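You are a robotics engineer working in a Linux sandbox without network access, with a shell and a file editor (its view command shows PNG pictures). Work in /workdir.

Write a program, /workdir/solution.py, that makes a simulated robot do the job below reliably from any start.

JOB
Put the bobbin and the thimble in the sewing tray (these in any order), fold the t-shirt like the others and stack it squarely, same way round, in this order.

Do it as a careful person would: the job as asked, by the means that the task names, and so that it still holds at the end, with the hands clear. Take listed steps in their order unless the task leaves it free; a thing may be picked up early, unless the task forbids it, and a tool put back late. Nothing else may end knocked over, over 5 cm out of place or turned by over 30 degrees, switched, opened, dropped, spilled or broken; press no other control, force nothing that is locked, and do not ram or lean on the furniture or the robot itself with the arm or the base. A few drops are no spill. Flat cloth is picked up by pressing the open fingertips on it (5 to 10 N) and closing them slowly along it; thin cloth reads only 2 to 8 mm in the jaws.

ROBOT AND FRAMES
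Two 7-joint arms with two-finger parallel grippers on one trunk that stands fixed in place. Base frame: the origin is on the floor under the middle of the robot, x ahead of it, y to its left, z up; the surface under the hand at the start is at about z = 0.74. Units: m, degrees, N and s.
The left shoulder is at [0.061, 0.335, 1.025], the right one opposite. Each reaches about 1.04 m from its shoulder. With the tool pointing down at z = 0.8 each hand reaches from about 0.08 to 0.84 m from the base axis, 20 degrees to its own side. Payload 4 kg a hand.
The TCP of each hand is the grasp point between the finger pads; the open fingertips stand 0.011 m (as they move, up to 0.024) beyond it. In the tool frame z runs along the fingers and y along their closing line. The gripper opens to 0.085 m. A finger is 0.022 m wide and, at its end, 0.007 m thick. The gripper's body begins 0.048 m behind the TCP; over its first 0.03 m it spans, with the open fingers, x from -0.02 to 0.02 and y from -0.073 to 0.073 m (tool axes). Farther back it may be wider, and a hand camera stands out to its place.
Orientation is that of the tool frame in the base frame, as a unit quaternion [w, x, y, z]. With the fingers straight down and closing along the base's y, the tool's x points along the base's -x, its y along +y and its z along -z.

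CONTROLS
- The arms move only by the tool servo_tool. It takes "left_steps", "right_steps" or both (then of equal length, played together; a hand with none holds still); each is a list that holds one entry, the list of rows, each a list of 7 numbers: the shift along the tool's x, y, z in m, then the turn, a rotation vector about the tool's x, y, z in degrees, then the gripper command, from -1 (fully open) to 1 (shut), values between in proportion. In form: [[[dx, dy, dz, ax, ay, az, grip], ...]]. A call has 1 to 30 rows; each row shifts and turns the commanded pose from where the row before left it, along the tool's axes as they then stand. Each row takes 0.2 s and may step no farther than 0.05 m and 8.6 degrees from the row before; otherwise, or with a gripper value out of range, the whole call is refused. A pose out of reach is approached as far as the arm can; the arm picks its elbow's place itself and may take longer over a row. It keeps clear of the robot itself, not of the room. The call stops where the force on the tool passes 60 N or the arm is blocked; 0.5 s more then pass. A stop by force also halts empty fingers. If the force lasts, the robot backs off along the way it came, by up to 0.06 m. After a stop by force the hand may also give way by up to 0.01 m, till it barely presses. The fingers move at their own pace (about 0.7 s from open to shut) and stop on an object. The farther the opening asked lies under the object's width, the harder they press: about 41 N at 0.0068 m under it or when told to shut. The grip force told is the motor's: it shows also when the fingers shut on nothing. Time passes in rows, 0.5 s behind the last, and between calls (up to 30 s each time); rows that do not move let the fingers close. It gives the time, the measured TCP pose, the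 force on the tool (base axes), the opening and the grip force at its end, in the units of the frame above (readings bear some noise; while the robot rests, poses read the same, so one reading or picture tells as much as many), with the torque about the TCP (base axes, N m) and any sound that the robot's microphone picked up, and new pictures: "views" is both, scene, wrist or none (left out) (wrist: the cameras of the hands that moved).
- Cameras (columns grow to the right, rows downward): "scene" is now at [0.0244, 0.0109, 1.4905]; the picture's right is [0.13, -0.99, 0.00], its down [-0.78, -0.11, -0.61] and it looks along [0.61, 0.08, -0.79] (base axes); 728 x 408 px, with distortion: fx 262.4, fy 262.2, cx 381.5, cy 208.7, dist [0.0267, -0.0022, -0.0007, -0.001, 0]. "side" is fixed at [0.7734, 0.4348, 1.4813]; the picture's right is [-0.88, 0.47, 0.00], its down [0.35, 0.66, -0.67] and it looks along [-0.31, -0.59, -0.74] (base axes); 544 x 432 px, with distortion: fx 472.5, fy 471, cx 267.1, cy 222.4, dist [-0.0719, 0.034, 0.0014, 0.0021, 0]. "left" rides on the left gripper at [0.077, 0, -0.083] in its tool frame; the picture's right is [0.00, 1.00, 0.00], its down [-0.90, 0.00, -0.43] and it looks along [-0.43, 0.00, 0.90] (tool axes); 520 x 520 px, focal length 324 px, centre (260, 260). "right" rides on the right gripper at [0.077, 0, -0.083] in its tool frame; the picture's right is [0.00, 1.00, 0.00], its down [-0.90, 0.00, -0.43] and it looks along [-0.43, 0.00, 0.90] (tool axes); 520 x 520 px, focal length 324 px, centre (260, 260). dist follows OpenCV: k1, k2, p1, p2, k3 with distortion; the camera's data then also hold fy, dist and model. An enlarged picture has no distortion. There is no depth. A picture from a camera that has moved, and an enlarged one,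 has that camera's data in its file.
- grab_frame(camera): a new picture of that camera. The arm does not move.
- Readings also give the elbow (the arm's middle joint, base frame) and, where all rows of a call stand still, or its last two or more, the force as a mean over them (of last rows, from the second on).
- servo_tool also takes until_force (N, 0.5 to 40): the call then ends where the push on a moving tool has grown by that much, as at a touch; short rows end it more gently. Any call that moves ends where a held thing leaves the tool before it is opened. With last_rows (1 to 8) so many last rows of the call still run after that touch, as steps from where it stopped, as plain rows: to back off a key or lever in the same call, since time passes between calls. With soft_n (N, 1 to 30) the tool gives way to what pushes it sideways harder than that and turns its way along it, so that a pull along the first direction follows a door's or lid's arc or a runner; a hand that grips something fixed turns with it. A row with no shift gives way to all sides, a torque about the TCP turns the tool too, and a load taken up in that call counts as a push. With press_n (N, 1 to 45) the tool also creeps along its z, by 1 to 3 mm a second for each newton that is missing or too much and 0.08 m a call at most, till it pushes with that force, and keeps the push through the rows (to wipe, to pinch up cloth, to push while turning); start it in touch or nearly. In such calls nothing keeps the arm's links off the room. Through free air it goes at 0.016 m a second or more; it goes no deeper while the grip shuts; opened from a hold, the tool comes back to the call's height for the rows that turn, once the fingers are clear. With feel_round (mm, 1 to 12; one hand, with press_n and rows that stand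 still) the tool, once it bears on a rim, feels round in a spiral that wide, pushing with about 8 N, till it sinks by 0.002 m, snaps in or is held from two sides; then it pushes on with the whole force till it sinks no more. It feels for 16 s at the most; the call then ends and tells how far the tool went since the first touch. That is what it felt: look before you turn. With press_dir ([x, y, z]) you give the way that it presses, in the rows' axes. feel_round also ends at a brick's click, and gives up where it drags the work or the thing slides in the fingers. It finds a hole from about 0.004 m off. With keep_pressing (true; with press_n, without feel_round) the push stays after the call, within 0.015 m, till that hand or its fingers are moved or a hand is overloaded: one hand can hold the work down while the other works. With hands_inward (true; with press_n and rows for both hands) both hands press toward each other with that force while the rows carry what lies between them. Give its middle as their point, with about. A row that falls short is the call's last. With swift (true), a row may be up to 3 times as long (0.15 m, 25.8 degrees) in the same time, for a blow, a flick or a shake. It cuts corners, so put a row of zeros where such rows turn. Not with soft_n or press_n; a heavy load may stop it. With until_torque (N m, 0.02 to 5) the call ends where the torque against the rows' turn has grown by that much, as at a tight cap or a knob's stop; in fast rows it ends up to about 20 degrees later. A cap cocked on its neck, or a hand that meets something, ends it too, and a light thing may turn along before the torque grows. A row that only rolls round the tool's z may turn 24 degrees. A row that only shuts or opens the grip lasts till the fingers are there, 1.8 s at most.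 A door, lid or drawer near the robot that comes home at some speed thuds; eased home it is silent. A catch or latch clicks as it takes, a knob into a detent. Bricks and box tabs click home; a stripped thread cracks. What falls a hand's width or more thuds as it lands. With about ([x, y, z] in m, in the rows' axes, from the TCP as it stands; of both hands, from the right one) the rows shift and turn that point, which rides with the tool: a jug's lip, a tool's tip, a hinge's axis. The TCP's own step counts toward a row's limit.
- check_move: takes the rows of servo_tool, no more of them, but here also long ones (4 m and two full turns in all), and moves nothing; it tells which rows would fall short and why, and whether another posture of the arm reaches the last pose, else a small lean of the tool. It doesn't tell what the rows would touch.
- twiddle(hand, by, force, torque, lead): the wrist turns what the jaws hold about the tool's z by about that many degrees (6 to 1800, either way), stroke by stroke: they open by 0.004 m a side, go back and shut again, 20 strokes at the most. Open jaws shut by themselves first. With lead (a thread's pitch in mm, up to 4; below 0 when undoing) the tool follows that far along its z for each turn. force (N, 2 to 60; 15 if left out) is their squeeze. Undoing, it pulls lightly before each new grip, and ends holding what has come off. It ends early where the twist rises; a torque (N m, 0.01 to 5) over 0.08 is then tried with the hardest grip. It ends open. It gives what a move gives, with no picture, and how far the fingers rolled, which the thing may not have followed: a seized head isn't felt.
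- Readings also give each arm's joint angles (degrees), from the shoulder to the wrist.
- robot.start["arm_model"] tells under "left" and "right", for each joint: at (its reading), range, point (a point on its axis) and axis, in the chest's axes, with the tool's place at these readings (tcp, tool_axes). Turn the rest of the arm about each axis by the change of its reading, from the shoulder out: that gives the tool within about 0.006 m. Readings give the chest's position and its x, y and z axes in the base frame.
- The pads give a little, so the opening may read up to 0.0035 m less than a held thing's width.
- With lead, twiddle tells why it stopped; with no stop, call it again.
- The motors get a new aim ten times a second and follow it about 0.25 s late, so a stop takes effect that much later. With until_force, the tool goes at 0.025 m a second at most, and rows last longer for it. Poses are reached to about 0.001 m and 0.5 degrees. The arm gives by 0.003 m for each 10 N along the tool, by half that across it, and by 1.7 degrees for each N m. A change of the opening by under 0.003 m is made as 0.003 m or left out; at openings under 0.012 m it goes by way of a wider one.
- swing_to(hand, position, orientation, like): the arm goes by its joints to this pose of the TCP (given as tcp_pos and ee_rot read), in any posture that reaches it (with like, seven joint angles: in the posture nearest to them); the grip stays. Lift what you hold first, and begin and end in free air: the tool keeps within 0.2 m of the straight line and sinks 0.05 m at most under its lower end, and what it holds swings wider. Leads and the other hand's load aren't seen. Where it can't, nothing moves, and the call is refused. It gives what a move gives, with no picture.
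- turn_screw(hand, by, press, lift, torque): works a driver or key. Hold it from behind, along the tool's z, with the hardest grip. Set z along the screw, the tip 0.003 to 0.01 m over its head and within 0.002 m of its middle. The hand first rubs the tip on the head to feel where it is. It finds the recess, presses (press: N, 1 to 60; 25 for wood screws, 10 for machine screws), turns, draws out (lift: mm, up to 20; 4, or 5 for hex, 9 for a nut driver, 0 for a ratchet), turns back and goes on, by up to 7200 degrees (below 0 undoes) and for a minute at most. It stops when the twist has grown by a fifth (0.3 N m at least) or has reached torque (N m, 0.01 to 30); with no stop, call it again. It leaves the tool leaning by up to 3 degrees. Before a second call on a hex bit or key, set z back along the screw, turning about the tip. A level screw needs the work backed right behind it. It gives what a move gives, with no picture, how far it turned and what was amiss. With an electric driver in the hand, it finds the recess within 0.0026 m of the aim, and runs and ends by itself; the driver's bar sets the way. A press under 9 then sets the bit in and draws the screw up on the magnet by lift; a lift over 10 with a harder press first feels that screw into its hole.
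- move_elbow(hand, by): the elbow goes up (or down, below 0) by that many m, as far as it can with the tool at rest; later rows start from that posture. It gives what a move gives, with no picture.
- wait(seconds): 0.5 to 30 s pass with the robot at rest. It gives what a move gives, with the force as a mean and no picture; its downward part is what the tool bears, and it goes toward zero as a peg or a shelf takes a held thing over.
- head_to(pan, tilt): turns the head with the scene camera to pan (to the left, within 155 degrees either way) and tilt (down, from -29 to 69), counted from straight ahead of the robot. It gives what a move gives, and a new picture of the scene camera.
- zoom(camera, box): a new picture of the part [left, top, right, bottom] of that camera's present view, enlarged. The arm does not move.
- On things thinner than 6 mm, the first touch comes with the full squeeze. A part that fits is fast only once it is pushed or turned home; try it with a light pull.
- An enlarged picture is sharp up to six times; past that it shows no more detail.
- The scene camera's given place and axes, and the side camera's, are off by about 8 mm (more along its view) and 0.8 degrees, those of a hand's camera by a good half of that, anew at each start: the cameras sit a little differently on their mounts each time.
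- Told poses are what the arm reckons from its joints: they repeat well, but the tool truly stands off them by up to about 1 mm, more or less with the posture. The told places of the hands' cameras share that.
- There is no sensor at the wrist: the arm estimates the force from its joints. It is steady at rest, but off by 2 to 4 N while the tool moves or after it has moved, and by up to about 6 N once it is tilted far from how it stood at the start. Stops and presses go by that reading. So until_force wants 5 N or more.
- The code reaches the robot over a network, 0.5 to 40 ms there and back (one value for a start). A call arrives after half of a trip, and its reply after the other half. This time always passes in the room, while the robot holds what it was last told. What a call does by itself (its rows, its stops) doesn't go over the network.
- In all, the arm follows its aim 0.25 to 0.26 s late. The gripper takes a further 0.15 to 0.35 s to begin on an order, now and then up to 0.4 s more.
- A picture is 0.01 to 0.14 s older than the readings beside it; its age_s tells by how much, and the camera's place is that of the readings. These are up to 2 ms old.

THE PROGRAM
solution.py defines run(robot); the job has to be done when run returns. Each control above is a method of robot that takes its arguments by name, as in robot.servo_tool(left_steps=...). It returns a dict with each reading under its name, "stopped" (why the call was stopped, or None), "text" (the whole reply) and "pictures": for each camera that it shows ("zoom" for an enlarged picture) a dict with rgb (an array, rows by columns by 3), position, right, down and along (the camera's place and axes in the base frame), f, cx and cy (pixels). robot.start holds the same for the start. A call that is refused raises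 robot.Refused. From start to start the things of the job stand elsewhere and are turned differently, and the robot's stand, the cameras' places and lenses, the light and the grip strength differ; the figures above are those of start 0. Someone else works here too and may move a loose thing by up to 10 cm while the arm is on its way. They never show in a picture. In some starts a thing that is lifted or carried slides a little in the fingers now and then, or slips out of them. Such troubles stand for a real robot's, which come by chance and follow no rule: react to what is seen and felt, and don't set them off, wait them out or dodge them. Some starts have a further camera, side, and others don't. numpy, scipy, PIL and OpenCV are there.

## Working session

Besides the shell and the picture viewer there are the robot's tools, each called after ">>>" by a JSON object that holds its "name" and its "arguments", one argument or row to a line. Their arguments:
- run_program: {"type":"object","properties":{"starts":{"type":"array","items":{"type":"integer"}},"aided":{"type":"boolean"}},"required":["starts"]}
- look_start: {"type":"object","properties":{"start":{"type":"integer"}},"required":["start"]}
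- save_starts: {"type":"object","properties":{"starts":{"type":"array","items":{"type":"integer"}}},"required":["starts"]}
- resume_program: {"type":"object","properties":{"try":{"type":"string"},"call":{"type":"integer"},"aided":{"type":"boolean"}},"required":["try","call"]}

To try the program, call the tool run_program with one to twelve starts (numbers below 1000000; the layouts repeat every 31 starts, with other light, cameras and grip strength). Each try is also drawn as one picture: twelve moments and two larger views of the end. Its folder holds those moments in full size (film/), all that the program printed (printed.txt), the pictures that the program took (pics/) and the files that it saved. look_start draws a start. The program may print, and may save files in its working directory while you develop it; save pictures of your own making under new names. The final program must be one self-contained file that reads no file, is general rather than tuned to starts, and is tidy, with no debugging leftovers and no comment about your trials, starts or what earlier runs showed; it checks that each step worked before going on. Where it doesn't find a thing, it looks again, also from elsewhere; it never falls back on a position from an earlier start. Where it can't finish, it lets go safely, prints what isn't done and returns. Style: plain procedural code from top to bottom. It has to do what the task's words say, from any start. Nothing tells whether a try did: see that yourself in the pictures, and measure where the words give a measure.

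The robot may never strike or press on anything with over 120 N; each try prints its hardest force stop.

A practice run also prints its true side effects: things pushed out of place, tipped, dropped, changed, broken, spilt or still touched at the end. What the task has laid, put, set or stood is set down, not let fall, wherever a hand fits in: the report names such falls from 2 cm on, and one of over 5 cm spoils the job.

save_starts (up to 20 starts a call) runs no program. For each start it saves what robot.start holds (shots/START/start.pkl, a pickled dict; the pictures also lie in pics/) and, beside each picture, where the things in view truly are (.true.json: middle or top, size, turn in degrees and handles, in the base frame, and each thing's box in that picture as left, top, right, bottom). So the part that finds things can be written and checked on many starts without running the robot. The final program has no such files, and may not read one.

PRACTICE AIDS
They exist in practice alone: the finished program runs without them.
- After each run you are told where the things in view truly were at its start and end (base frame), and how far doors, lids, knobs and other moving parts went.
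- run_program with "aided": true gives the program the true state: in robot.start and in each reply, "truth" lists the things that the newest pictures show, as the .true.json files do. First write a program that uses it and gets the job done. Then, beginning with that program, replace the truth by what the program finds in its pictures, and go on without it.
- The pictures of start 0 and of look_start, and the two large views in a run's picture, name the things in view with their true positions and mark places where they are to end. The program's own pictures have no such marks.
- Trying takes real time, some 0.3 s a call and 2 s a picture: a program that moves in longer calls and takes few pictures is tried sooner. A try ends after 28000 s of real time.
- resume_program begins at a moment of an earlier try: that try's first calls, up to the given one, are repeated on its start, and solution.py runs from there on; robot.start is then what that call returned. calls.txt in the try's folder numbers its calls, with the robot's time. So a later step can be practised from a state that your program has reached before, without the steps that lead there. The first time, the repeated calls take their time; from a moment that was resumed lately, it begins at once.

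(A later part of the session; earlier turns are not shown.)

View /workdir/tmp/a.png

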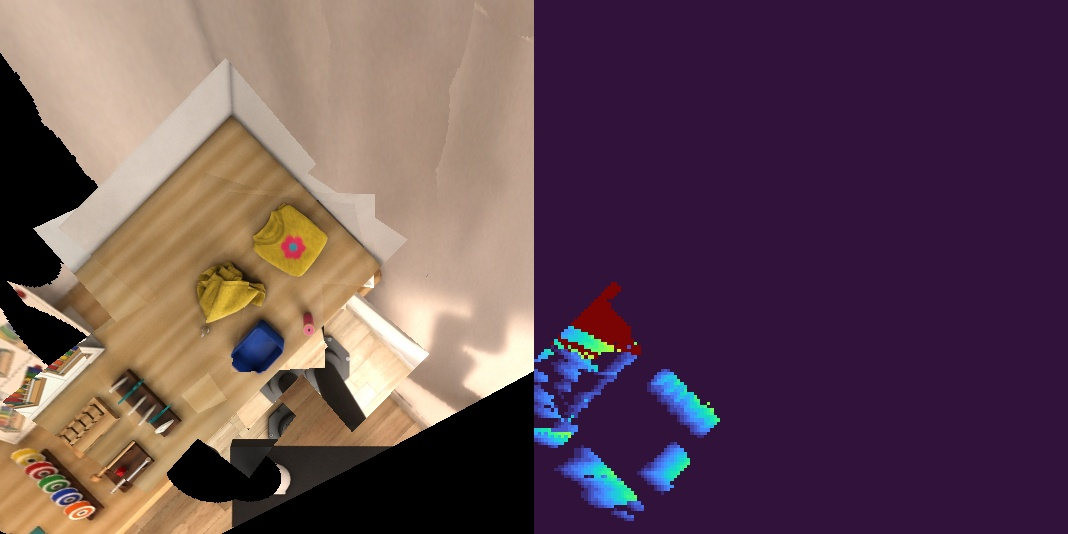

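```bash
cd /workdir && cat final.py; grep -n 'T("' src/*.py | cut -c1-210
```

```text
import re,ast
src=''.join(open('src/%s.py'%n).read() for n in 'a_base b_sight c_scene d_parts e_shirt e_zfold f_run'.split())
lines=[l for l in src.split('\n') if not l.rstrip().endswith('#D')]
src='\n'.join(lines).replace('\n         put_parts_in_tray','\n        put_parts_in_tray').replace('except robot.Refused as e:','except robot.Refused:')
while True:
    m=re.search(r'(?<![\w.])T\("\w+", ',src)
    if not m: break
    i=m.end();d=0
    while not(src[i]==')' and d==0):
        d+={'(':1,'[':1,'{':1,')':-1,']':-1,'}':-1}.get(src[i],0);i+=1
    src=src[:m.start()]+src[m.end():i]+src[i+1:]
ast.parse(src);open('solution.py','w').write(src);open('tmp/final_solution.py','w').write(src)
print(len(src.split('\n')),'lines')
src/a_base.py:245:    for stiffness in T("stiff", (1.5, 4.0)):
src/a_base.py:258:        if not -T("hope", 4) < least[0] < 0:
src/e_shirt.py:146:            width, where = width + 0.005, where - np.r_[T("redeep", 0.005) * heading(outward), 0, 0, 0, 0]
src/e_shirt.py:181:        where[4:6] -= T("tilt", 4) * (hand in burrowing) * heading(bite[1])
src/e_shirt.py:183:        coming = np.array([raised(beside, 0.03), raised(beside, T("bh", 0.008)), raised(0 * beside, T("bh", 0.008))])
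src/e_shirt.py:215:    crease, stretch = T("creases", CREASES)[hand, side]
src/e_shirt.py:256:        cost += (np.maximum(T("near", 0.32) - near, 0) / 0.05) ** 2 + ((a - angle - 90) / 30) ** 2
src/e_shirt.py:273:    drag, options = T("drag", 0.04), {}
src/e_shirt.py:277:        turned += T("tw", (57, 45))[0] * (i == 0)
src/e_shirt.py:285:        options[hand] = [(0, keys + folding_keys(hand, placed(GRIPS[i], *lie), lie, -1, yaw + turned, T("tw", (57, 45))[1] * (i == 0), 45))]
src/e_shirt.py:316:                 for hand, corner, sizes in zip(HANDS, pair, (T("lb", (0.023, 0.011, 0.001)), (0.028, 0.013, 0.0)))}
src/e_shirt.py:326:        if T("stop", 0) == 2: raise GiveUp("stop")  #D
src/e_zfold.py:29:        glide(robot, {hand: [raised(down, -0.004)]}, 0.005, until_force=T("patn", 9))
src/e_zfold.py:39:    edges = {"left": ((-126, 0.013, -35, T("ftw", 0), 0), (147, 0.013, 57, -T("ftw", 0), 8)),
src/e_zfold.py:46:        bites[hand] = [bite_at(outline, tip + inset * heading(lie[1] + along - 90), lie[1] + outward - 90, T("w1", 0.028))
src/e_zfold.py:205:        bites[hand] = [bite_at(outline, placed((side * across, along), *lie), lie[1] + 180 + side * turned, T("w2", 0.03))
src/e_zfold.py:206:                       for across, along, turned in ((edge - T("hin", 0.021), 0, 0), (edge - 0.012, 0.004, 40))]
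src/e_zfold.py:208:        for cost, bite in zip(T("hemcost", (0, 5)), bites[hand]):
src/e_zfold.py:211:            across += side * T("spread", (0.004, 0.012))[side > 0]
src/e_zfold.py:212:            start, end = placed((across, along), *lie), placed((across, length - T("short", 0.02) - along), *lie)
src/e_zfold.py:215:                     for share, height, part in T("arc", ((0.12, 0.09, 0), (0.5, 0.14, 0.3), (0.86, 0.095, 0.8), (1, 0.026, 1)))]
src/e_zfold.py:242:    lie, centre = (placed((T("aside", 0.004), 0), *lie), lie[1]), placed((-T("aside", 0.004), 0), centre, angle)
src/e_zfold.py:245:    under, tilt = T("under", 0.015), SCOOP_LEAN
src/e_zfold.py:252:    land, end, low = size[0] / 2 + T("land", 0.025), held - length / 2 + T("end", 0.015), T("low3", 0.02)
src/e_zfold.py:258:    for lean in T("lean3", (45, 28, 10)):
src/e_zfold.py:320:    pats = T("pats", ((0.0, 0.0, 0.08), (0.0, -0.035, 0.03), (0.022, -0.035, 0.075), (-0.022, -0.035, 0.075), (0.022, -0.062, 0.075), (-0.022, -0.062, 0.075)))
src/f_run.py:23:        if not T("noparts", 0):  #D
src/f_run.py:28:        if T("stop", 0) == 3: raise GiveUp("stop")  #D
```

```bash
cd /workdir && cat src/b_sight.py src/c_scene.py | grep -v '#D$'
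```

```text
# ---------------------------------------------------------------- cameras

WOOD = np.array([0.35, 0.24])        # the table's yellow and red tint, to which each camera is balanced


def cast_of(tints):
    """A list with the camera's colour cast, or an empty one. Wood is the warmest common tint, cloth aside."""
    tints = tints[(abs((tints - WOOD) @ [1, -1]) < 0.25) & (tints.sum(-1) > 0.2)]
    counts, yellows, reds = np.histogram2d(*tints.T, 50, WOOD[:, None] + [-0.5, 0.5])
    counts = ndimage.gaussian_filter(counts, 2.0)
    rows, columns = np.nonzero((counts == ndimage.maximum_filter(counts, 7)) & (counts > max(0.1 * counts.max(), 150)))
    if not len(rows):
        return []
    warmest = max(np.c_[yellows[rows], reds[columns]], key=sum)
    return [np.median(tints[(abs(tints - warmest) < [0.16, 0.13]).all(-1)], 0) - WOOD]


def view_of(reply, camera):
    """A picture with its camera's data, two tints of each pixel and a mask of what the robot leaves in sight."""
    shot = reply["pictures"][camera]
    logs = np.log(cv2.GaussianBlur(shot["rgb"].astype(np.float32), (0, 0), 0.8) + 8)
    tints = np.stack([logs[..., 1] - logs[..., 2], logs[..., 0] - logs[..., 1]], -1)
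    view = {"camera": camera, "rgb": shot["rgb"], "position": np.array(shot["position"], float),
            "axes": np.array([shot["right"], shot["down"], shot["along"]], float).T,
            "lens": np.array([[shot["f"], 0, shot["cx"]], [0, shot.get("fy", shot["f"]), shot["cy"]], [0, 0, 1]], float),
            "dist": np.array(shot.get("dist", np.zeros(5)), float), "bright": logs[..., 1].copy()}
    clear = np.ones(logs.shape[:2], np.uint8)
    if camera in HANDS:
        clear[305:, :150] = clear[305:, 360:] = clear[475:] = 0
    for hand in set(HANDS) - {camera}:
        joints = np.array(reply[hand + "_joint angles"], float)
        middles = np.vstack([balls(hand, joints), chain(hand, joints)[0][:2]])
        depths = (middles - view["position"]) @ view["axes"][:, 2]
        for pixel, depth, radius in zip(project(view, middles), depths, np.r_[np.maximum(RADII, 0.04), 0.06, 0.06]):
            if depth > 0.08:
                cv2.circle(clear, tuple(int(p) for p in pixel), int(shot["f"] * (radius + 0.012) / depth), 0, -1)
    casts = state["casts"].setdefault(camera, [])
    casts += cast_of(tints[clear > 0])
    yellow, red = np.moveaxis(tints - (np.median(casts, 0) if casts else 0), -1, 0).astype(np.float32)
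    warmth, bright = yellow + red, view["bright"]
    around = cv2.medianBlur((np.clip(warmth, 0, 1) * 255).astype(np.uint8), 41) / 255
    grey = warmth < np.where(around > 0.1, np.minimum(0.6 * around, 0.36), 0.36)
    glare = (logs[..., 0] > np.log(250)) & (logs[..., 2] < np.log(240)) & (yellow > 0.08) & (yellow < 0.57) & ~grey
    wood = glare | (abs(yellow - WOOD[0]) < 0.22) & (abs(red - WOOD[1]) < 0.17) & (warmth > 0.33)
    cloth = ndimage.binary_dilation(yellow > 0.72, iterations=5, mask=yellow > 0.58).astype(np.uint8)
    cloth = ndimage.binary_fill_holes(cv2.morphologyEx(cloth, cv2.MORPH_CLOSE, np.ones((7, 7))))
    lit = bright > np.median(bright[wood | cloth]) - 0.62
    kinds = {"cloth": cloth, "blue": (yellow < -0.35) & (red < 0), "pink": (red - yellow > 0.36) & (red > 0.2),
             "metal": grey & lit & (yellow > -0.2) & (red < 0.22), "bare": wood & lit}
    low = (kinds["bare"] | cloth).astype(np.uint8)
    kinds["low"] = cv2.erode(cv2.morphologyEx(low, cv2.MORPH_CLOSE, np.ones((4, 4))), np.ones((7, 7)))
    for name, layer in {"yellow": yellow, "red": red, "bright": bright, **kinds}.items():
        view[name] = np.where(clear > 0, layer, np.nan).astype(np.float32)
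    return view


def placement(view, mount=None):
    """The camera's place and axes, put right by what is known of its mount."""
    mount = state["mount"].get(view["camera"], np.zeros(6)) if mount is None else mount
    return view["position"] + view["axes"] @ mount[:3], view["axes"] @ turn(mount[3:])


def project(view, points):
    position, axes = placement(view)
    local = (np.asarray(points, float) - position) @ axes
    x, y = np.moveaxis(np.clip(local[..., :2] / np.maximum(local[..., 2:], 1e-3), -2.5, 2.5), -1, 0)
    k1, k2, p1, p2, k3 = view["dist"]
    r = x * x + y * y
    bent = np.stack([x * k + 2 * p1 * x * y + p2 * (r + 2 * x * x), y * k + p1 * (r + 2 * y * y) + 2 * p2 * x * y], -1)
    return bent * np.diag(view["lens"])[:2] + view["lens"][:2, 2]


def sight_lines(view, pixels):
    """Unit directions through the pixels, in the camera's own axes."""
    flat = cv2.undistortPoints(np.asarray(pixels, float).reshape(-1, 1, 2), view["lens"], view["dist"])[:, 0]
    lines = np.c_[flat, np.ones(len(flat))]
    return lines / norm(lines)[:, None]


def on_level(view, pixels, height):
    """Where the sight lines through the pixels meet the level that far above the table."""
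    position, axes = placement(view)
    lines = sight_lines(view, pixels) @ axes.T
    return (position + lines * ((TABLE_Z + height - position[2]) / np.minimum(lines[:, 2], -1e-3))[:, None])[:, :2]


def sample(view, layer, points):
    """One layer of the view at the pixels that show these points (rows, columns, 3); NaN where none does."""
    pixels = project(view, points).astype(np.float32)
    return cv2.remap(view[layer], pixels[..., 0], pixels[..., 1], cv2.INTER_LINEAR, borderValue=np.nan)


def behind(view, points, height, level):
    """Where the view's sight lines through the points at that height meet the other level."""
    eye = placement(view)[0]
    return eye[:2] + (points - eye[:2]) * (eye[2] - TABLE_Z - level) / (eye[2] - TABLE_Z - height)


def agreed(views, kind, points, unseen=0.0):
    """How far all the views that show each point agree that it is of this kind, from 0 to 1."""
    return np.nan_to_num(np.fmin.reduce([sample(view, kind, points) for view in views]), nan=unseen)


def grid_round(centre, half, cell):
    steps = np.arange(-half, half + cell / 2, cell)
    return np.asarray(centre)[:2] + np.stack(np.meshgrid(steps, steps, indexing="ij"), -1)


def viewpoint(target, distance, yaw, slant):
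    """The spot from which a hand's camera has the target in the part of its picture that the fingers leave free.
    The line of sight slants as a lean does."""
    lean = slant - 11 * heading(yaw)
    sight = np.array([-0.077, 0, 0.083 + TIP]) - distance * np.array([-0.19, 0, 0.98])
    return np.array([*(at_height(target, 0.0) + tool_axes(yaw, lean) @ sight), yaw, *lean])


def look(robot, target, distance, yaw=None, slant=(0.0, 0.0), hand=None):
    """A list with a hand's picture of the target, as nearly as asked as is safe, or an empty one. The picture's
    columns run along the yaw."""
    hand = hand or state["eye"]
    other = HANDS[1 - HANDS.index(hand)]
    middle = middle_yaw(hand, target)
    yaws = [middle, middle + 60] if yaw is None else [middle + wrap(yaw - middle, 180), middle + wrap(yaw - middle + 90, 180) * 0.5]
    options = []
    for yaw, size, way in [(yaws[0], 0, 0)] + list(itertools.product(yaws, (8, 16, 26, 38), range(0, 360, 45))):
        where = viewpoint(target, distance, yaw, np.asarray(slant) + size * heading(middle + 180 + way))
        joints = {hand: elbow_up(hand, where), other: state["rest"][other][1]}
        margin = safety({hand: where[None, None]}, joints)[0].min()
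        options.append((size + 14 * (yaw != yaws[0]) + 10 * max(1.5 - margin, 0) + UNSAFE * (margin < 0), where, joints[hand]))
        if options[-1][0] == size < 20:
            break
    cost, where, joints = min(options, key=lambda option: option[0])
    if cost >= UNSAFE:
        return []
    travel(robot, {hand: (where, joints)})
    return [view_of(hold_still(robot, {hand: 0.085}, views="wrist"), hand)]


def calibrate(views):
    """Finds how the cameras truly sit on their mounts, so that the sight lines to the same marks meet."""
    sift, marks = cv2.SIFT_create(1500, contrastThreshold=0.012), []
    for view in views:
        grey = cv2.cvtColor(view["rgb"], cv2.COLOR_RGB2GRAY)
        points, looks = sift.detectAndCompute(cv2.GaussianBlur(grey, (0, 0), 0.7), np.isfinite(view["bright"]).astype(np.uint8))
        marks.append((sight_lines(view, np.array([p.pt for p in points]) - 0.25), looks))
    pairs = []
    for i in range(len(views)):
        for j in range(i):
            found = cv2.BFMatcher().knnMatch(marks[i][1], marks[j][1], k=2)
            a, b = np.array([(m.queryIdx, m.trainIdx) for m, n in found if m.distance < 0.8 * n.distance] + [(0, 0)]).T
            pairs.append([views[i], marks[i][0][a], views[j], marks[j][0][b]])
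    cameras = sorted({view["camera"] for view in views})
    doubt = np.array([0.005] * 3 + [0.008] * 3)

    def meeting(mounts, one, a, two, b):
        mounts = dict(zip(cameras, mounts.reshape(-1, 6) * doubt))
        (p, first), (q, second) = placement(one, mounts[one["camera"]]), placement(two, mounts[two["camera"]])
        a, b = a @ first.T, b @ second.T
        across = np.cross(a, b)
        size = np.maximum(norm(across), 1e-6)
        return across @ (q - p) / size, p[2] + a[:, 2] * (np.cross(q - p, b) * across).sum(1) / size ** 2 - TABLE_Z

    mounts = np.zeros(6 * len(cameras))
    for limit in (0.02, 0.005, 0.002):
        kept = []
        for one, a, two, b in pairs:
            gap, height = meeting(mounts, one, a, two, b)
            good = (abs(gap) < limit) & (height > -0.005 - limit) & (height < 0.12)
            kept.append((one, a[good], two, b[good]))
        mounts = least_squares(lambda m: np.concatenate([meeting(m, *pair)[0] * 4 / limit for pair in kept] + [m]),
                               mounts, loss="soft_l1").x
    state["mount"].update(zip(cameras, mounts.reshape(-1, 6) * doubt))


# ---------------------------------------------------------------- the table and what is on it

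TRAY_HEIGHT = 0.028
PILE_HEIGHT = 0.04


def find_table(views):
    """Finds the table's direction, the walls that stand at its edges and its front edge."""
    grid = grid_round(state["middle"], 0.85, 0.004)
    points = at_height(grid, 0.0)
    edges, outward, warmths = [], [], []
    for view in views:
        warmth = np.clip(sample(view, "yellow", points) + sample(view, "red", points), 0.1, 0.62)
        slope = np.nan_to_num(-np.stack(np.gradient(cv2.GaussianBlur(warmth, (0, 0), 1.5)), -1))
        edge = (norm(slope) > 0.04) & (norm(grid - view["position"][:2]) < 2.2 * (view["position"][2] - TABLE_Z))
        edge &= norm(slope) > 0.85 * ndimage.maximum_filter(norm(slope), 3)
        edges.append(grid[edge])
        outward.append(bearing(slope[edge]))
        warmths.append(warmth)
    edges, outward = np.vstack(edges), np.concatenate(outward)
    warm = cv2.erode(np.nan_to_num(np.fmin.reduce(warmths)), np.ones((7, 7))) > 0.48
    wood = max(blobs(warm & (norm(grid - state["middle"]) < 0.8), grid), key=len)[::5]

    known = {90 * round(wrap(bearing(-normal) - state["table"][0]) / 90): -offset for normal, offset in state["walls"]}

    def wall_toward(angle, side):
        """The longest straight border between wood and grey with no wood beyond it: its length and its offset."""
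        offsets = edges[abs(wrap(outward - angle - side)) < 15] @ heading(angle + side)
        offsets = offsets[offsets > np.percentile(wood @ heading(angle + side), 98) - 0.01]
        if side in known or -side in known:
            offsets = offsets[abs(offsets - known.get(side, np.inf)) < 0.07]
        if len(offsets) < 20:
            return 0, 0.0, side
        counts = np.exp(-((offsets[::5, None] - offsets) / 0.007) ** 2).sum(1)
        return counts.max(), np.median(offsets[abs(offsets - offsets[::5][counts.argmax()]) < 0.01]), side

    fits = []
    for angle in state["table"][0] + np.arange(-4, 4, 0.2) if known else bearing(state["middle"]) + np.arange(-50, 50, 0.5):
        back, side = wall_toward(angle, 0), max(wall_toward(angle, -90), wall_toward(angle, 90))
        fits.append((np.sqrt(back[0]) + np.sqrt(side[0]), angle, back, side))
    _, angle, *found = max(fits)
    walls = {side: offset - 0.025 for side, offset in known.items()} | {side: offset for length, offset, side in found if length > 25}
    if 0 not in walls:
        raise GiveUp("the table's far edge is not to be seen")
    state["walls"] = [(-heading(angle + side), -walls[side]) for side in sorted(walls, key=abs)]

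    depths = -state["walls"][0][1] - np.arange(0.57, 0.72, 0.002)
    across = state["middle"] @ heading(angle + 90) + np.arange(-0.5, 0.5, 0.005)
    strip = depths[:, None, None] * heading(angle) + across[:, None] * heading(angle + 90)
    steps = []
    for view in views:
        colour = np.stack([sample(view, layer, at_height(strip, 0.0)) for layer in ("bright", "yellow", "red")], -1)
        step = np.minimum(norm((np.roll(colour, 3, 0) - np.roll(colour, -3, 0)) * [1, 2, 2]), 0.25)
        steps.append(step * np.roll(sample(view, "bare", at_height(strip, 0.0)), 4, 0))
    steps = np.where(on_table(strip, None) > 0, steps, np.nan)
    score = np.nansum(steps, (0, 2)) / (np.isfinite(steps).sum((0, 2)) + 40)
    state["table"] = angle, depths[5:-5][score[5:-5].argmax()]


def blobs(mask, grid):
    """The pieces of a mask over a grid, each as its points."""
    labels, count = ndimage.label(mask)
    return [grid[box][labels[box] == i + 1] for i, box in enumerate(ndimage.find_objects(labels))]


def find_work(views):
    """The middle of the cloth on the table, roughly."""
    grid = grid_round((0.6, 0.0), 0.9, 0.005)
    cloth = cv2.erode(agreed(views, "cloth", at_height(grid, 0.02)), np.ones((7, 7))) > 0.5
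    pieces = [piece for piece in blobs(cloth, grid) if len(piece) > 120]
    return np.vstack(pieces).mean(0) if pieces else None


def on_table(points, front=0.0):
    """How far inside the walls the points lie and, unless front is None, inside the front edge moved out by that."""
    gaps = [points @ normal - offset for normal, offset in state["walls"]]
    if front is not None:
        gaps.append(points @ heading(state["table"][0]) - state["table"][1] + front)
    return np.min(gaps, 0)


# A "box" is a rectangle on the table: its middle, the direction of its length, and its length and width.

def box_gap(points, box):
    """How far the points lie outside the box; below 0 inside it."""
    centre, angle, size = box
    beyond = abs((points - centre) @ np.array([heading(angle), heading(angle + 90)]).T) - np.asarray(size) / 2
    return norm(np.maximum(beyond, 0)) + np.minimum(beyond.max(-1), 0)


def find_tray(views, near, within):
    """The box of the tray's rim, or None."""
    grid = grid_round(near, within, 0.002)
    blue = ndimage.binary_closing(agreed(views, "blue", at_height(grid, TRAY_HEIGHT)) > 0.5, iterations=2)
    pieces = [piece for piece in blobs(ndimage.binary_fill_holes(blue), grid) if 2000 < len(piece) < 5000]
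    if not pieces:
        return None
    centre, size, angle = cv2.minAreaRect(min(pieces, key=lambda piece: norm(piece.mean(0) - near)).astype(np.float32))
    return np.array(centre), angle + 90 * (size[1] > size[0]), np.sort(size)[::-1]


def find_pile(views, near, within, height=PILE_HEIGHT):
    """The box of the top shirt of the pile, lengthwise toward its collar, or None."""
    grid = grid_round(near, within, 0.002)
    prints = [piece.mean(0) for piece in blobs(agreed(views, "pink", at_height(grid, height - 0.004)) > 0.5, grid) if len(piece) > 220]
    round_it = 0.05 * heading(np.arange(0, 360, 5.0))[None]
    prints = [place for place in prints if agreed(views, "cloth", at_height(place + round_it, height - 0.004)).mean() > 0.8]
    if not prints:
        return None
    centre = flower = min(prints, key=lambda place: norm(place - near))
    out, across = np.arange(0.06, 0.125, 0.001), np.arange(-0.06, 0.061, 0.003)

    def border(angle):
        """How sharply the cloth ends in that direction, and where."""
        strip = centre + out[:, None, None] * heading(angle) + across[:, None] * heading(angle + 90)
        share = agreed(views, "cloth", at_height(strip, height - 0.01)).mean(1)
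        drop = -np.gradient(ndimage.gaussian_filter1d(share, 2.0))
        return drop.max(), out[drop.argmax()]

    for _ in range(2):
        borders = np.array([border(angle) for angle in range(360)]).reshape(4, 90, 2)
        angle = int(ndimage.gaussian_filter1d(borders[..., 0].sum(0), 2.0, mode="wrap").argmax())
        reaches = borders[:, angle, 1]
        centre = centre + reaches @ heading(angle + np.arange(0, 360, 90)) / 2
    sizes = reaches + np.roll(reaches, 2)

    # The collar's seams show as fine lines on one side of the print.
    seams = np.zeros(4)
    for side, view in itertools.product(range(4), views):
        ring = flower + np.arange(0.039, 0.06, 0.001)[:, None, None] * heading(angle + 90 * side + np.arange(-25, 25, 1.0))
        shade = cv2.GaussianBlur(sample(view, "bright", at_height(ring, height - 0.004)), (0, 0), 4, sigmaY=1)
        seams[side] += np.nan_to_num(abs(np.diff(shade, 2, axis=0)).mean(), nan=0.002)
    side = int(seams.argmax())
    return centre, wrap(angle + 90.0 * side), np.array([sizes[side], sizes[side - 1]])


def map_clutter(views):
    """Maps what else stands on the table: a thing can only be where no picture shows the table through it."""
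    cell = 0.01
    grid = grid_round(state["middle"], 0.8, cell)
    solid, heights = (on_table(grid) > 0.025) & (box_gap(grid, state["tray"]) > 0.02) & (box_gap(grid, state["pile"]) > 0.02), np.zeros(grid.shape[:2])
    for level in np.arange(0.0, 0.32, cell):
        solid &= np.nan_to_num(np.fmax.reduce([sample(view, "low", at_height(grid, level)) for view in views])) < 0.5
        if level == 0:
            labels = ndimage.label(ndimage.binary_dilation(solid))[0]
            solid &= np.bincount(labels[solid], minlength=labels.max() + 1)[labels] > 30
        heights[solid] = level + cell
    state["heights"] = grid, heights
    mark_obstacles()


def mark_obstacles():
    """Turns the clutter, the tray and the pile into distances for the arms to keep."""
    grid, heights = state["heights"]
    cell = grid[1, 0, 0] - grid[0, 0, 0]
    heights = np.maximum.reduce([heights, TRAY_HEIGHT * (box_gap(grid, state["tray"]) < 0), PILE_HEIGHT * (box_gap(grid, state["pile"]) < 0)])
    empty = np.arange(0.0, 0.6, cell) >= heights[..., None]
    distances = ndimage.distance_transform_edt(empty) - ndimage.distance_transform_edt(~empty) - np.where(empty, 0.3, -0.7)
    state["clutter"] = at_height(grid[0, 0], 0.0), cell, distances * cell
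    state["floor"] = ndimage.distance_transform_edt(state["heights"][1] == 0) * cell - cell / 2


def clutter_gap(points):
    """How far the points on the table lie from the clutter."""
    corner, cell, _ = state["clutter"]
    return ndimage.map_coordinates(state["floor"], np.moveaxis((points - corner[:2]) / cell, -1, 0), order=1, mode="nearest")


def choose_rests():
    """Gives each hand a place to wait, near the robot and away from the work."""
    state["rest"] = {}
    for hand, side in zip(HANDS, (1, -1)):
        options = []
        for outward, height in itertools.product((20, 5, -10, -25, -40), (0.28, 0.34)):
            place = shoulder(hand) + 0.34 * heading(state["table"][0] + side * outward)
            where = spot(place, height, middle_yaw(hand, place))
            joints = elbow_up(hand, where)
            options.append((min(safety({hand: where[None, None]}, {hand: joints})[0].min(), 1.5), where, joints))
        state["rest"][hand] = max(options, key=lambda option: option[0])[1:]


def see_again(robot, name):
    """Looks closely at the tray or the pile, and from farther off if it is not there, and notes its box. Gives the views."""
    centre, angle, _ = state[name]
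    for distance in (0.3, 0.4, 0.5):
        views = []
        for side in (-1, 1):
            views += look(robot, centre, distance, None, 10 * side * heading(angle + 300 * distance))
        box = {"tray": find_tray, "pile": find_pile}[name](views, centre, distance) if views else None
        if box:
            state[name] = box
            return views
    raise GiveUp("the %s is not to be found" % name)


def survey(robot):
    """Looks the table over with all cameras. Finds its edges, the tray, the pile and the clutter; gives the views."""
    views = [view_of(robot.start, camera) for camera in ("scene",) + HANDS]
    for pan in (0, -35, 35, -70, 70, None):
        state["middle"] = find_work(views)
        if state["middle"] is not None:
            break
        if pan is None:
            raise GiveUp("no shirts are to be seen")
        views.append(view_of(note(robot.head_to(pan=pan, tilt=50)), "scene"))
    find_table(views)
    choose_rests()
    middle, (angle, front) = state["middle"], state["table"]
    state["eye"] = eye = min(HANDS, key=lambda hand: norm(middle - shoulder(hand)))
    other = HANDS[1 - HANDS.index(eye)]
    ahead = heading(angle)
    roomy = max((heading(angle + 90), heading(angle - 90)), key=lambda way: on_table(middle + 0.5 * way))
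    edge = middle - ahead * (middle @ ahead - front)
    far, views = [view for view in views if view["camera"] == "scene"], []
    for hand, depth, aside, distance, turned, slant in (
            (other, 0.2, 0.38, 0.42, 0, 0), (other, 0.52, 0.38, 0.44, 0, 20), (other, 0.27, 0.25, 0.38, 75, 0),
            (eye, 0.17, 0.0, 0.42, 0, 0), (eye, 0.52, 0.0, 0.44, 0, 20), (eye, 0.25, 0.17, 0.4, 80, 0), (eye, 0.28, -0.05, 0.34, -60, 5)):
        views += look(robot, edge + depth * ahead + aside * roomy, distance, angle + turned, slant * ahead, hand)
        if aside == 0 and depth < 0.2:
            far.append(view_of(robot.grab_frame(camera="scene") | {k: state["now"][k] for k in ("left_joint angles", "right_joint angles")}, "scene"))
    calibrate(views)
    for name, finder in (("tray", find_tray), ("pile", find_pile)):
        state[name] = finder(views, middle, 0.7) or finder(far, middle, 0.7) or (middle, angle, None)
    views += see_again(robot, "pile")
    if not find_tray(views, middle, 0.7):
        views += see_again(robot, "tray")
    find_table(views)
    state["doubt"] = 0.005
    map_clutter(views + far)
    choose_rests()
    return views
```

```bash
cd /workdir && cat src/d_parts.py | grep -v '#D$'
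```

```text
# ---------------------------------------------------------------- the bobbin and the thimble

# Each part's kind of pixel, the level at which its patch lies, its radius, and the fingertips' height for the grip.
PARTS = {"bobbin": ("pink", 0.026, 0.015, 0.009), "thimble": ("metal", 0.02, 0.01, 0.005)}


def find_part(views, name, near, within):
    """Where the part stands, or None."""
    kind, level, radius, _ = PARTS[name]
    cell = 0.001 if within < 0.2 else 0.002
    grid = grid_round(near, within, cell)
    off = norm(grid_round((0, 0), 0.03, cell))
    disc, ring = (off < 0.8 * radius).astype(np.float32), ((off > radius + 0.008) & (off < radius + 0.015)).astype(np.float32)
    scores, patches = [], []
    for view in views:
        patch = sample(view, kind, at_height(grid, level))
        patch[on_table(behind(view, grid, level, 0.0)) < (0.002 if kind == "metal" else -0.03)] = np.nan
        seen = cv2.filter2D(np.isfinite(patch).astype(np.float32), -1, disc / disc.sum()) > 0.8
        patches.append(np.nan_to_num(patch))
        score = cv2.filter2D(patches[-1], -1, disc / disc.sum()) - 2 * cv2.filter2D(patches[-1], -1, ring / ring.sum())
        scores.append(np.where(seen, score, np.nan))
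    score = np.nansum(scores, 0) / (np.isfinite(scores).sum(0) + 0.3)
    score[(on_table(grid, 0.03) < 0.03) | (clutter_gap(grid) < 0.03) | (box_gap(grid, state["pile"]) < 0)] = 0
    score -= 0.3 * np.maximum(norm(grid - state["middle"]) - 0.4, 0)
    if score.max() < 0.2:
        return None
    place = grid[np.unravel_index(score.argmax(), score.shape)]
    for _ in range(3):
        weights = np.sum(patches, 0) * (norm(grid - place) < radius + 0.009)
        place = np.average(grid.reshape(-1, 2), 0, weights.ravel())
    return place


def search_part(robot, name, near):
    """Looks for the part at the given place and then all round it. Gives its place, or None, and the last views."""
    depth, length = heading(state["table"][0]), heading(state["table"][0] + 90)
    for aside, distance in ((0 * depth, 0.3), (-0.12 * depth, 0.42), (0.2 * length, 0.42), (-0.2 * length, 0.42), (0.2 * depth, 0.42)):
        hand = min(HANDS, key=lambda h: norm(near + aside - shoulder(h)))
        views = look(robot, near + aside, distance, hand=hand)
        place = find_part(views, name, near + aside, 0.19 if distance < 0.4 else 0.35) if views else None
        if place is not None:
            break
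    return place, views


def awkwardness(views, name, place):
    """For each yaw in steps of 15 degrees, how much is in the open fingers' way or points a corner at them."""
    kind, level, radius, _ = PARTS[name]
    yaws = np.arange(0, 180, 15)
    out = np.arange(radius + 0.012, 0.055, 0.003)
    feet = np.array([(a, b) for a in np.r_[out, -out] for b in np.arange(-0.014, 0.015, 0.004)])
    points = place + feet[:, :1] * heading(yaws + 90)[:, None] + feet[:, 1:] * heading(yaws)[:, None]
    busy = sum(agreed(views, other, at_height(points, 0.015)) for other in ("cloth", "blue", "pink", "metal"))
    corners = place + (radius + 0.002) * heading(yaws[:, None] + np.add.outer([0, 90, 180, 270], [-14, -7, 0, 7, 14]).ravel())
    return dict(zip(yaws, 30 * busy.mean(1) + 30 * agreed(views, kind, at_height(corners, level - 0.006)).mean(1) ** 2))


def plan_part(name, place, slot, views):
    """A way that takes the part at its place and sets it down at the slot in the tray."""
    low = PARTS[name][3]
    costs, routes = awkwardness(views, name, place), []
    across = state["tray"][1]
    for hand in sorted(HANDS, key=lambda h: max(norm(place - shoulder(h)), norm(slot - shoulder(h)))):
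        options = []
        for yaw in sorted(costs, key=lambda y: costs[y] + abs(wrap(y - middle_yaw(hand, place), 180)) / 90)[:2]:
            end = yaw + wrap(across - yaw, 180)
            upright = (8, 8, 3)
            options.append((costs[yaw], [
                key(place, 0.14, yaw, FIRM), key(place, 0.06, yaw, upright), key(place, low, yaw, upright),
                key(place, low + 0.04, yaw, upright), key(slot, low + 0.04, end, upright),
                key(slot, low + 0.002, end, upright), key(slot, 0.13, end, FIRM)]))
        routes.append(plan({hand: options}))
        if routes[-1][0] < 6:
            break
    return min(routes, key=lambda route: route[0])


def pick_and_place(robot, name, place, slot, views):
    """One try at putting the part into the tray. Gives where to look for the part next."""
    radius = PARTS[name][2]
    spots = set_out(robot, plan_part(name, place, slot, views))
    (hand, way), = spots.items()
    state["grip"][hand] = grip_for(0.085)
    for _ in range(3):
        glide(robot, {hand: way[1:2]}, views="wrist")
        seen = find_part([view_of(state["now"], hand)], name, place, 0.04) if hand in state["now"]["pictures"] else None
        if seen is None or norm(seen - place) > 0.02:
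            glide(robot, {hand: way[:1]})
            return place
        shift, place = seen - place, seen
        way[:4, :2] += shift
        if norm(shift) < 0.005:
            break
    hold_still(robot, {hand: 2 * radius + 0.026})
    if not glide(robot, {hand: way[1:3]}, 0.02):
        hold_still(robot, {hand: 0})
    held = 1.4 * radius < opening(hand) < 2 * radius + 0.012
    if held and not glide(robot, {hand: way[3:5]}, 0.03) and opening(hand) > radius:
        touch_down(robot, hand, way[5], 0.005, 6)
    place = here(hand)[:2]
    hold_still(robot, {hand: 2 * radius + 0.016})
    glide(robot, {hand: [raised(here(hand), 0.11)]})
    return place


def put_parts_in_tray(robot, survey_views):
    """Puts both parts into the tray and sees that they are there."""
    places = {name: find_part(survey_views, name, state["middle"], 0.6) for name in PARTS}
    for name in PARTS:
        place, views = places[name], survey_views
        if place is None:
            place, views = search_part(robot, name, (state["middle"] + state["tray"][0]) / 2)
        for _ in range(8):
            if place is None or box_gap(place, state["tray"]) < -0.008:
                break
            centre, angle, size = state["tray"]
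            slots = [centre + side * size[0] * 0.21 * heading(angle) for side in (1, -1)]
            inside = [p for other, p in places.items() if other != name and p is not None and box_gap(p, state["tray"]) < 0]
            slot = max(slots, key=lambda s: norm(s - inside[0]) if inside else -norm(s - place))
            place, views = search_part(robot, name, pick_and_place(robot, name, place, slot, views))
            tray = find_tray(views, centre, 0.25) if views else None
            if tray and norm(tray[0] - centre) > 0.02:
                see_again(robot, "tray")
                mark_obstacles()
        places[name] = place
        if place is None or box_gap(place, state["tray"]) > -0.008:
            raise GiveUp("the %s %s" % (name, "is not to be found" if place is None else "would not go into the tray"))
```

```bash
cd /workdir; ls; wc -l src/*; cat final.py; cat build.sh
```

```text
__pycache__
build.sh
bx.sh
dev
dry.sh
dry2.sh
final.py
pics
runs
shots
solution.py
src
src_029
src_034
src_035
src_036
src_041
src_043
src_048
src_060
src_073
src_old
start0
tmp
  479 src/a_base.py
  175 src/b_sight.py
  235 src/c_scene.py
  134 src/d_parts.py
  330 src/e_shirt.py
  321 src/e_zfold.py
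   43 src/f_run.py
 1717 total
import re,ast
src=''.join(open('src/%s.py'%n).read() for n in 'a_base b_sight c_scene d_parts e_shirt e_zfold f_run'.split())
lines=[l for l in src.split('\n') if not l.rstrip().endswith('#D')]
src='\n'.join(lines).replace('\n         put_parts_in_tray','\n        put_parts_in_tray').replace('except robot.Refused as e:','except robot.Refused:')
while True:
    m=re.search(r'(?<![\w.])T\("\w+", ',src)
    if not m: break
    i=m.end();d=0
    while not(src[i]==')' and d==0):
        d+={'(':1,'[':1,'{':1,')':-1,']':-1,'}':-1}.get(src[i],0);i+=1
    src=src[:m.start()]+src[m.end():i]+src[i+1:]
ast.parse(src);open('solution.py','w').write(src);open('tmp/final_solution.py','w').write(src)
print(len(src.split('\n')),'lines')
#!/bin/sh
cd /workdir
cat src/a_base.py src/b_sight.py src/c_scene.py src/d_parts.py src/e_shirt.py src/e_zfold.py src/f_run.py dev/hooks.py dev/var.py > solution.py
```

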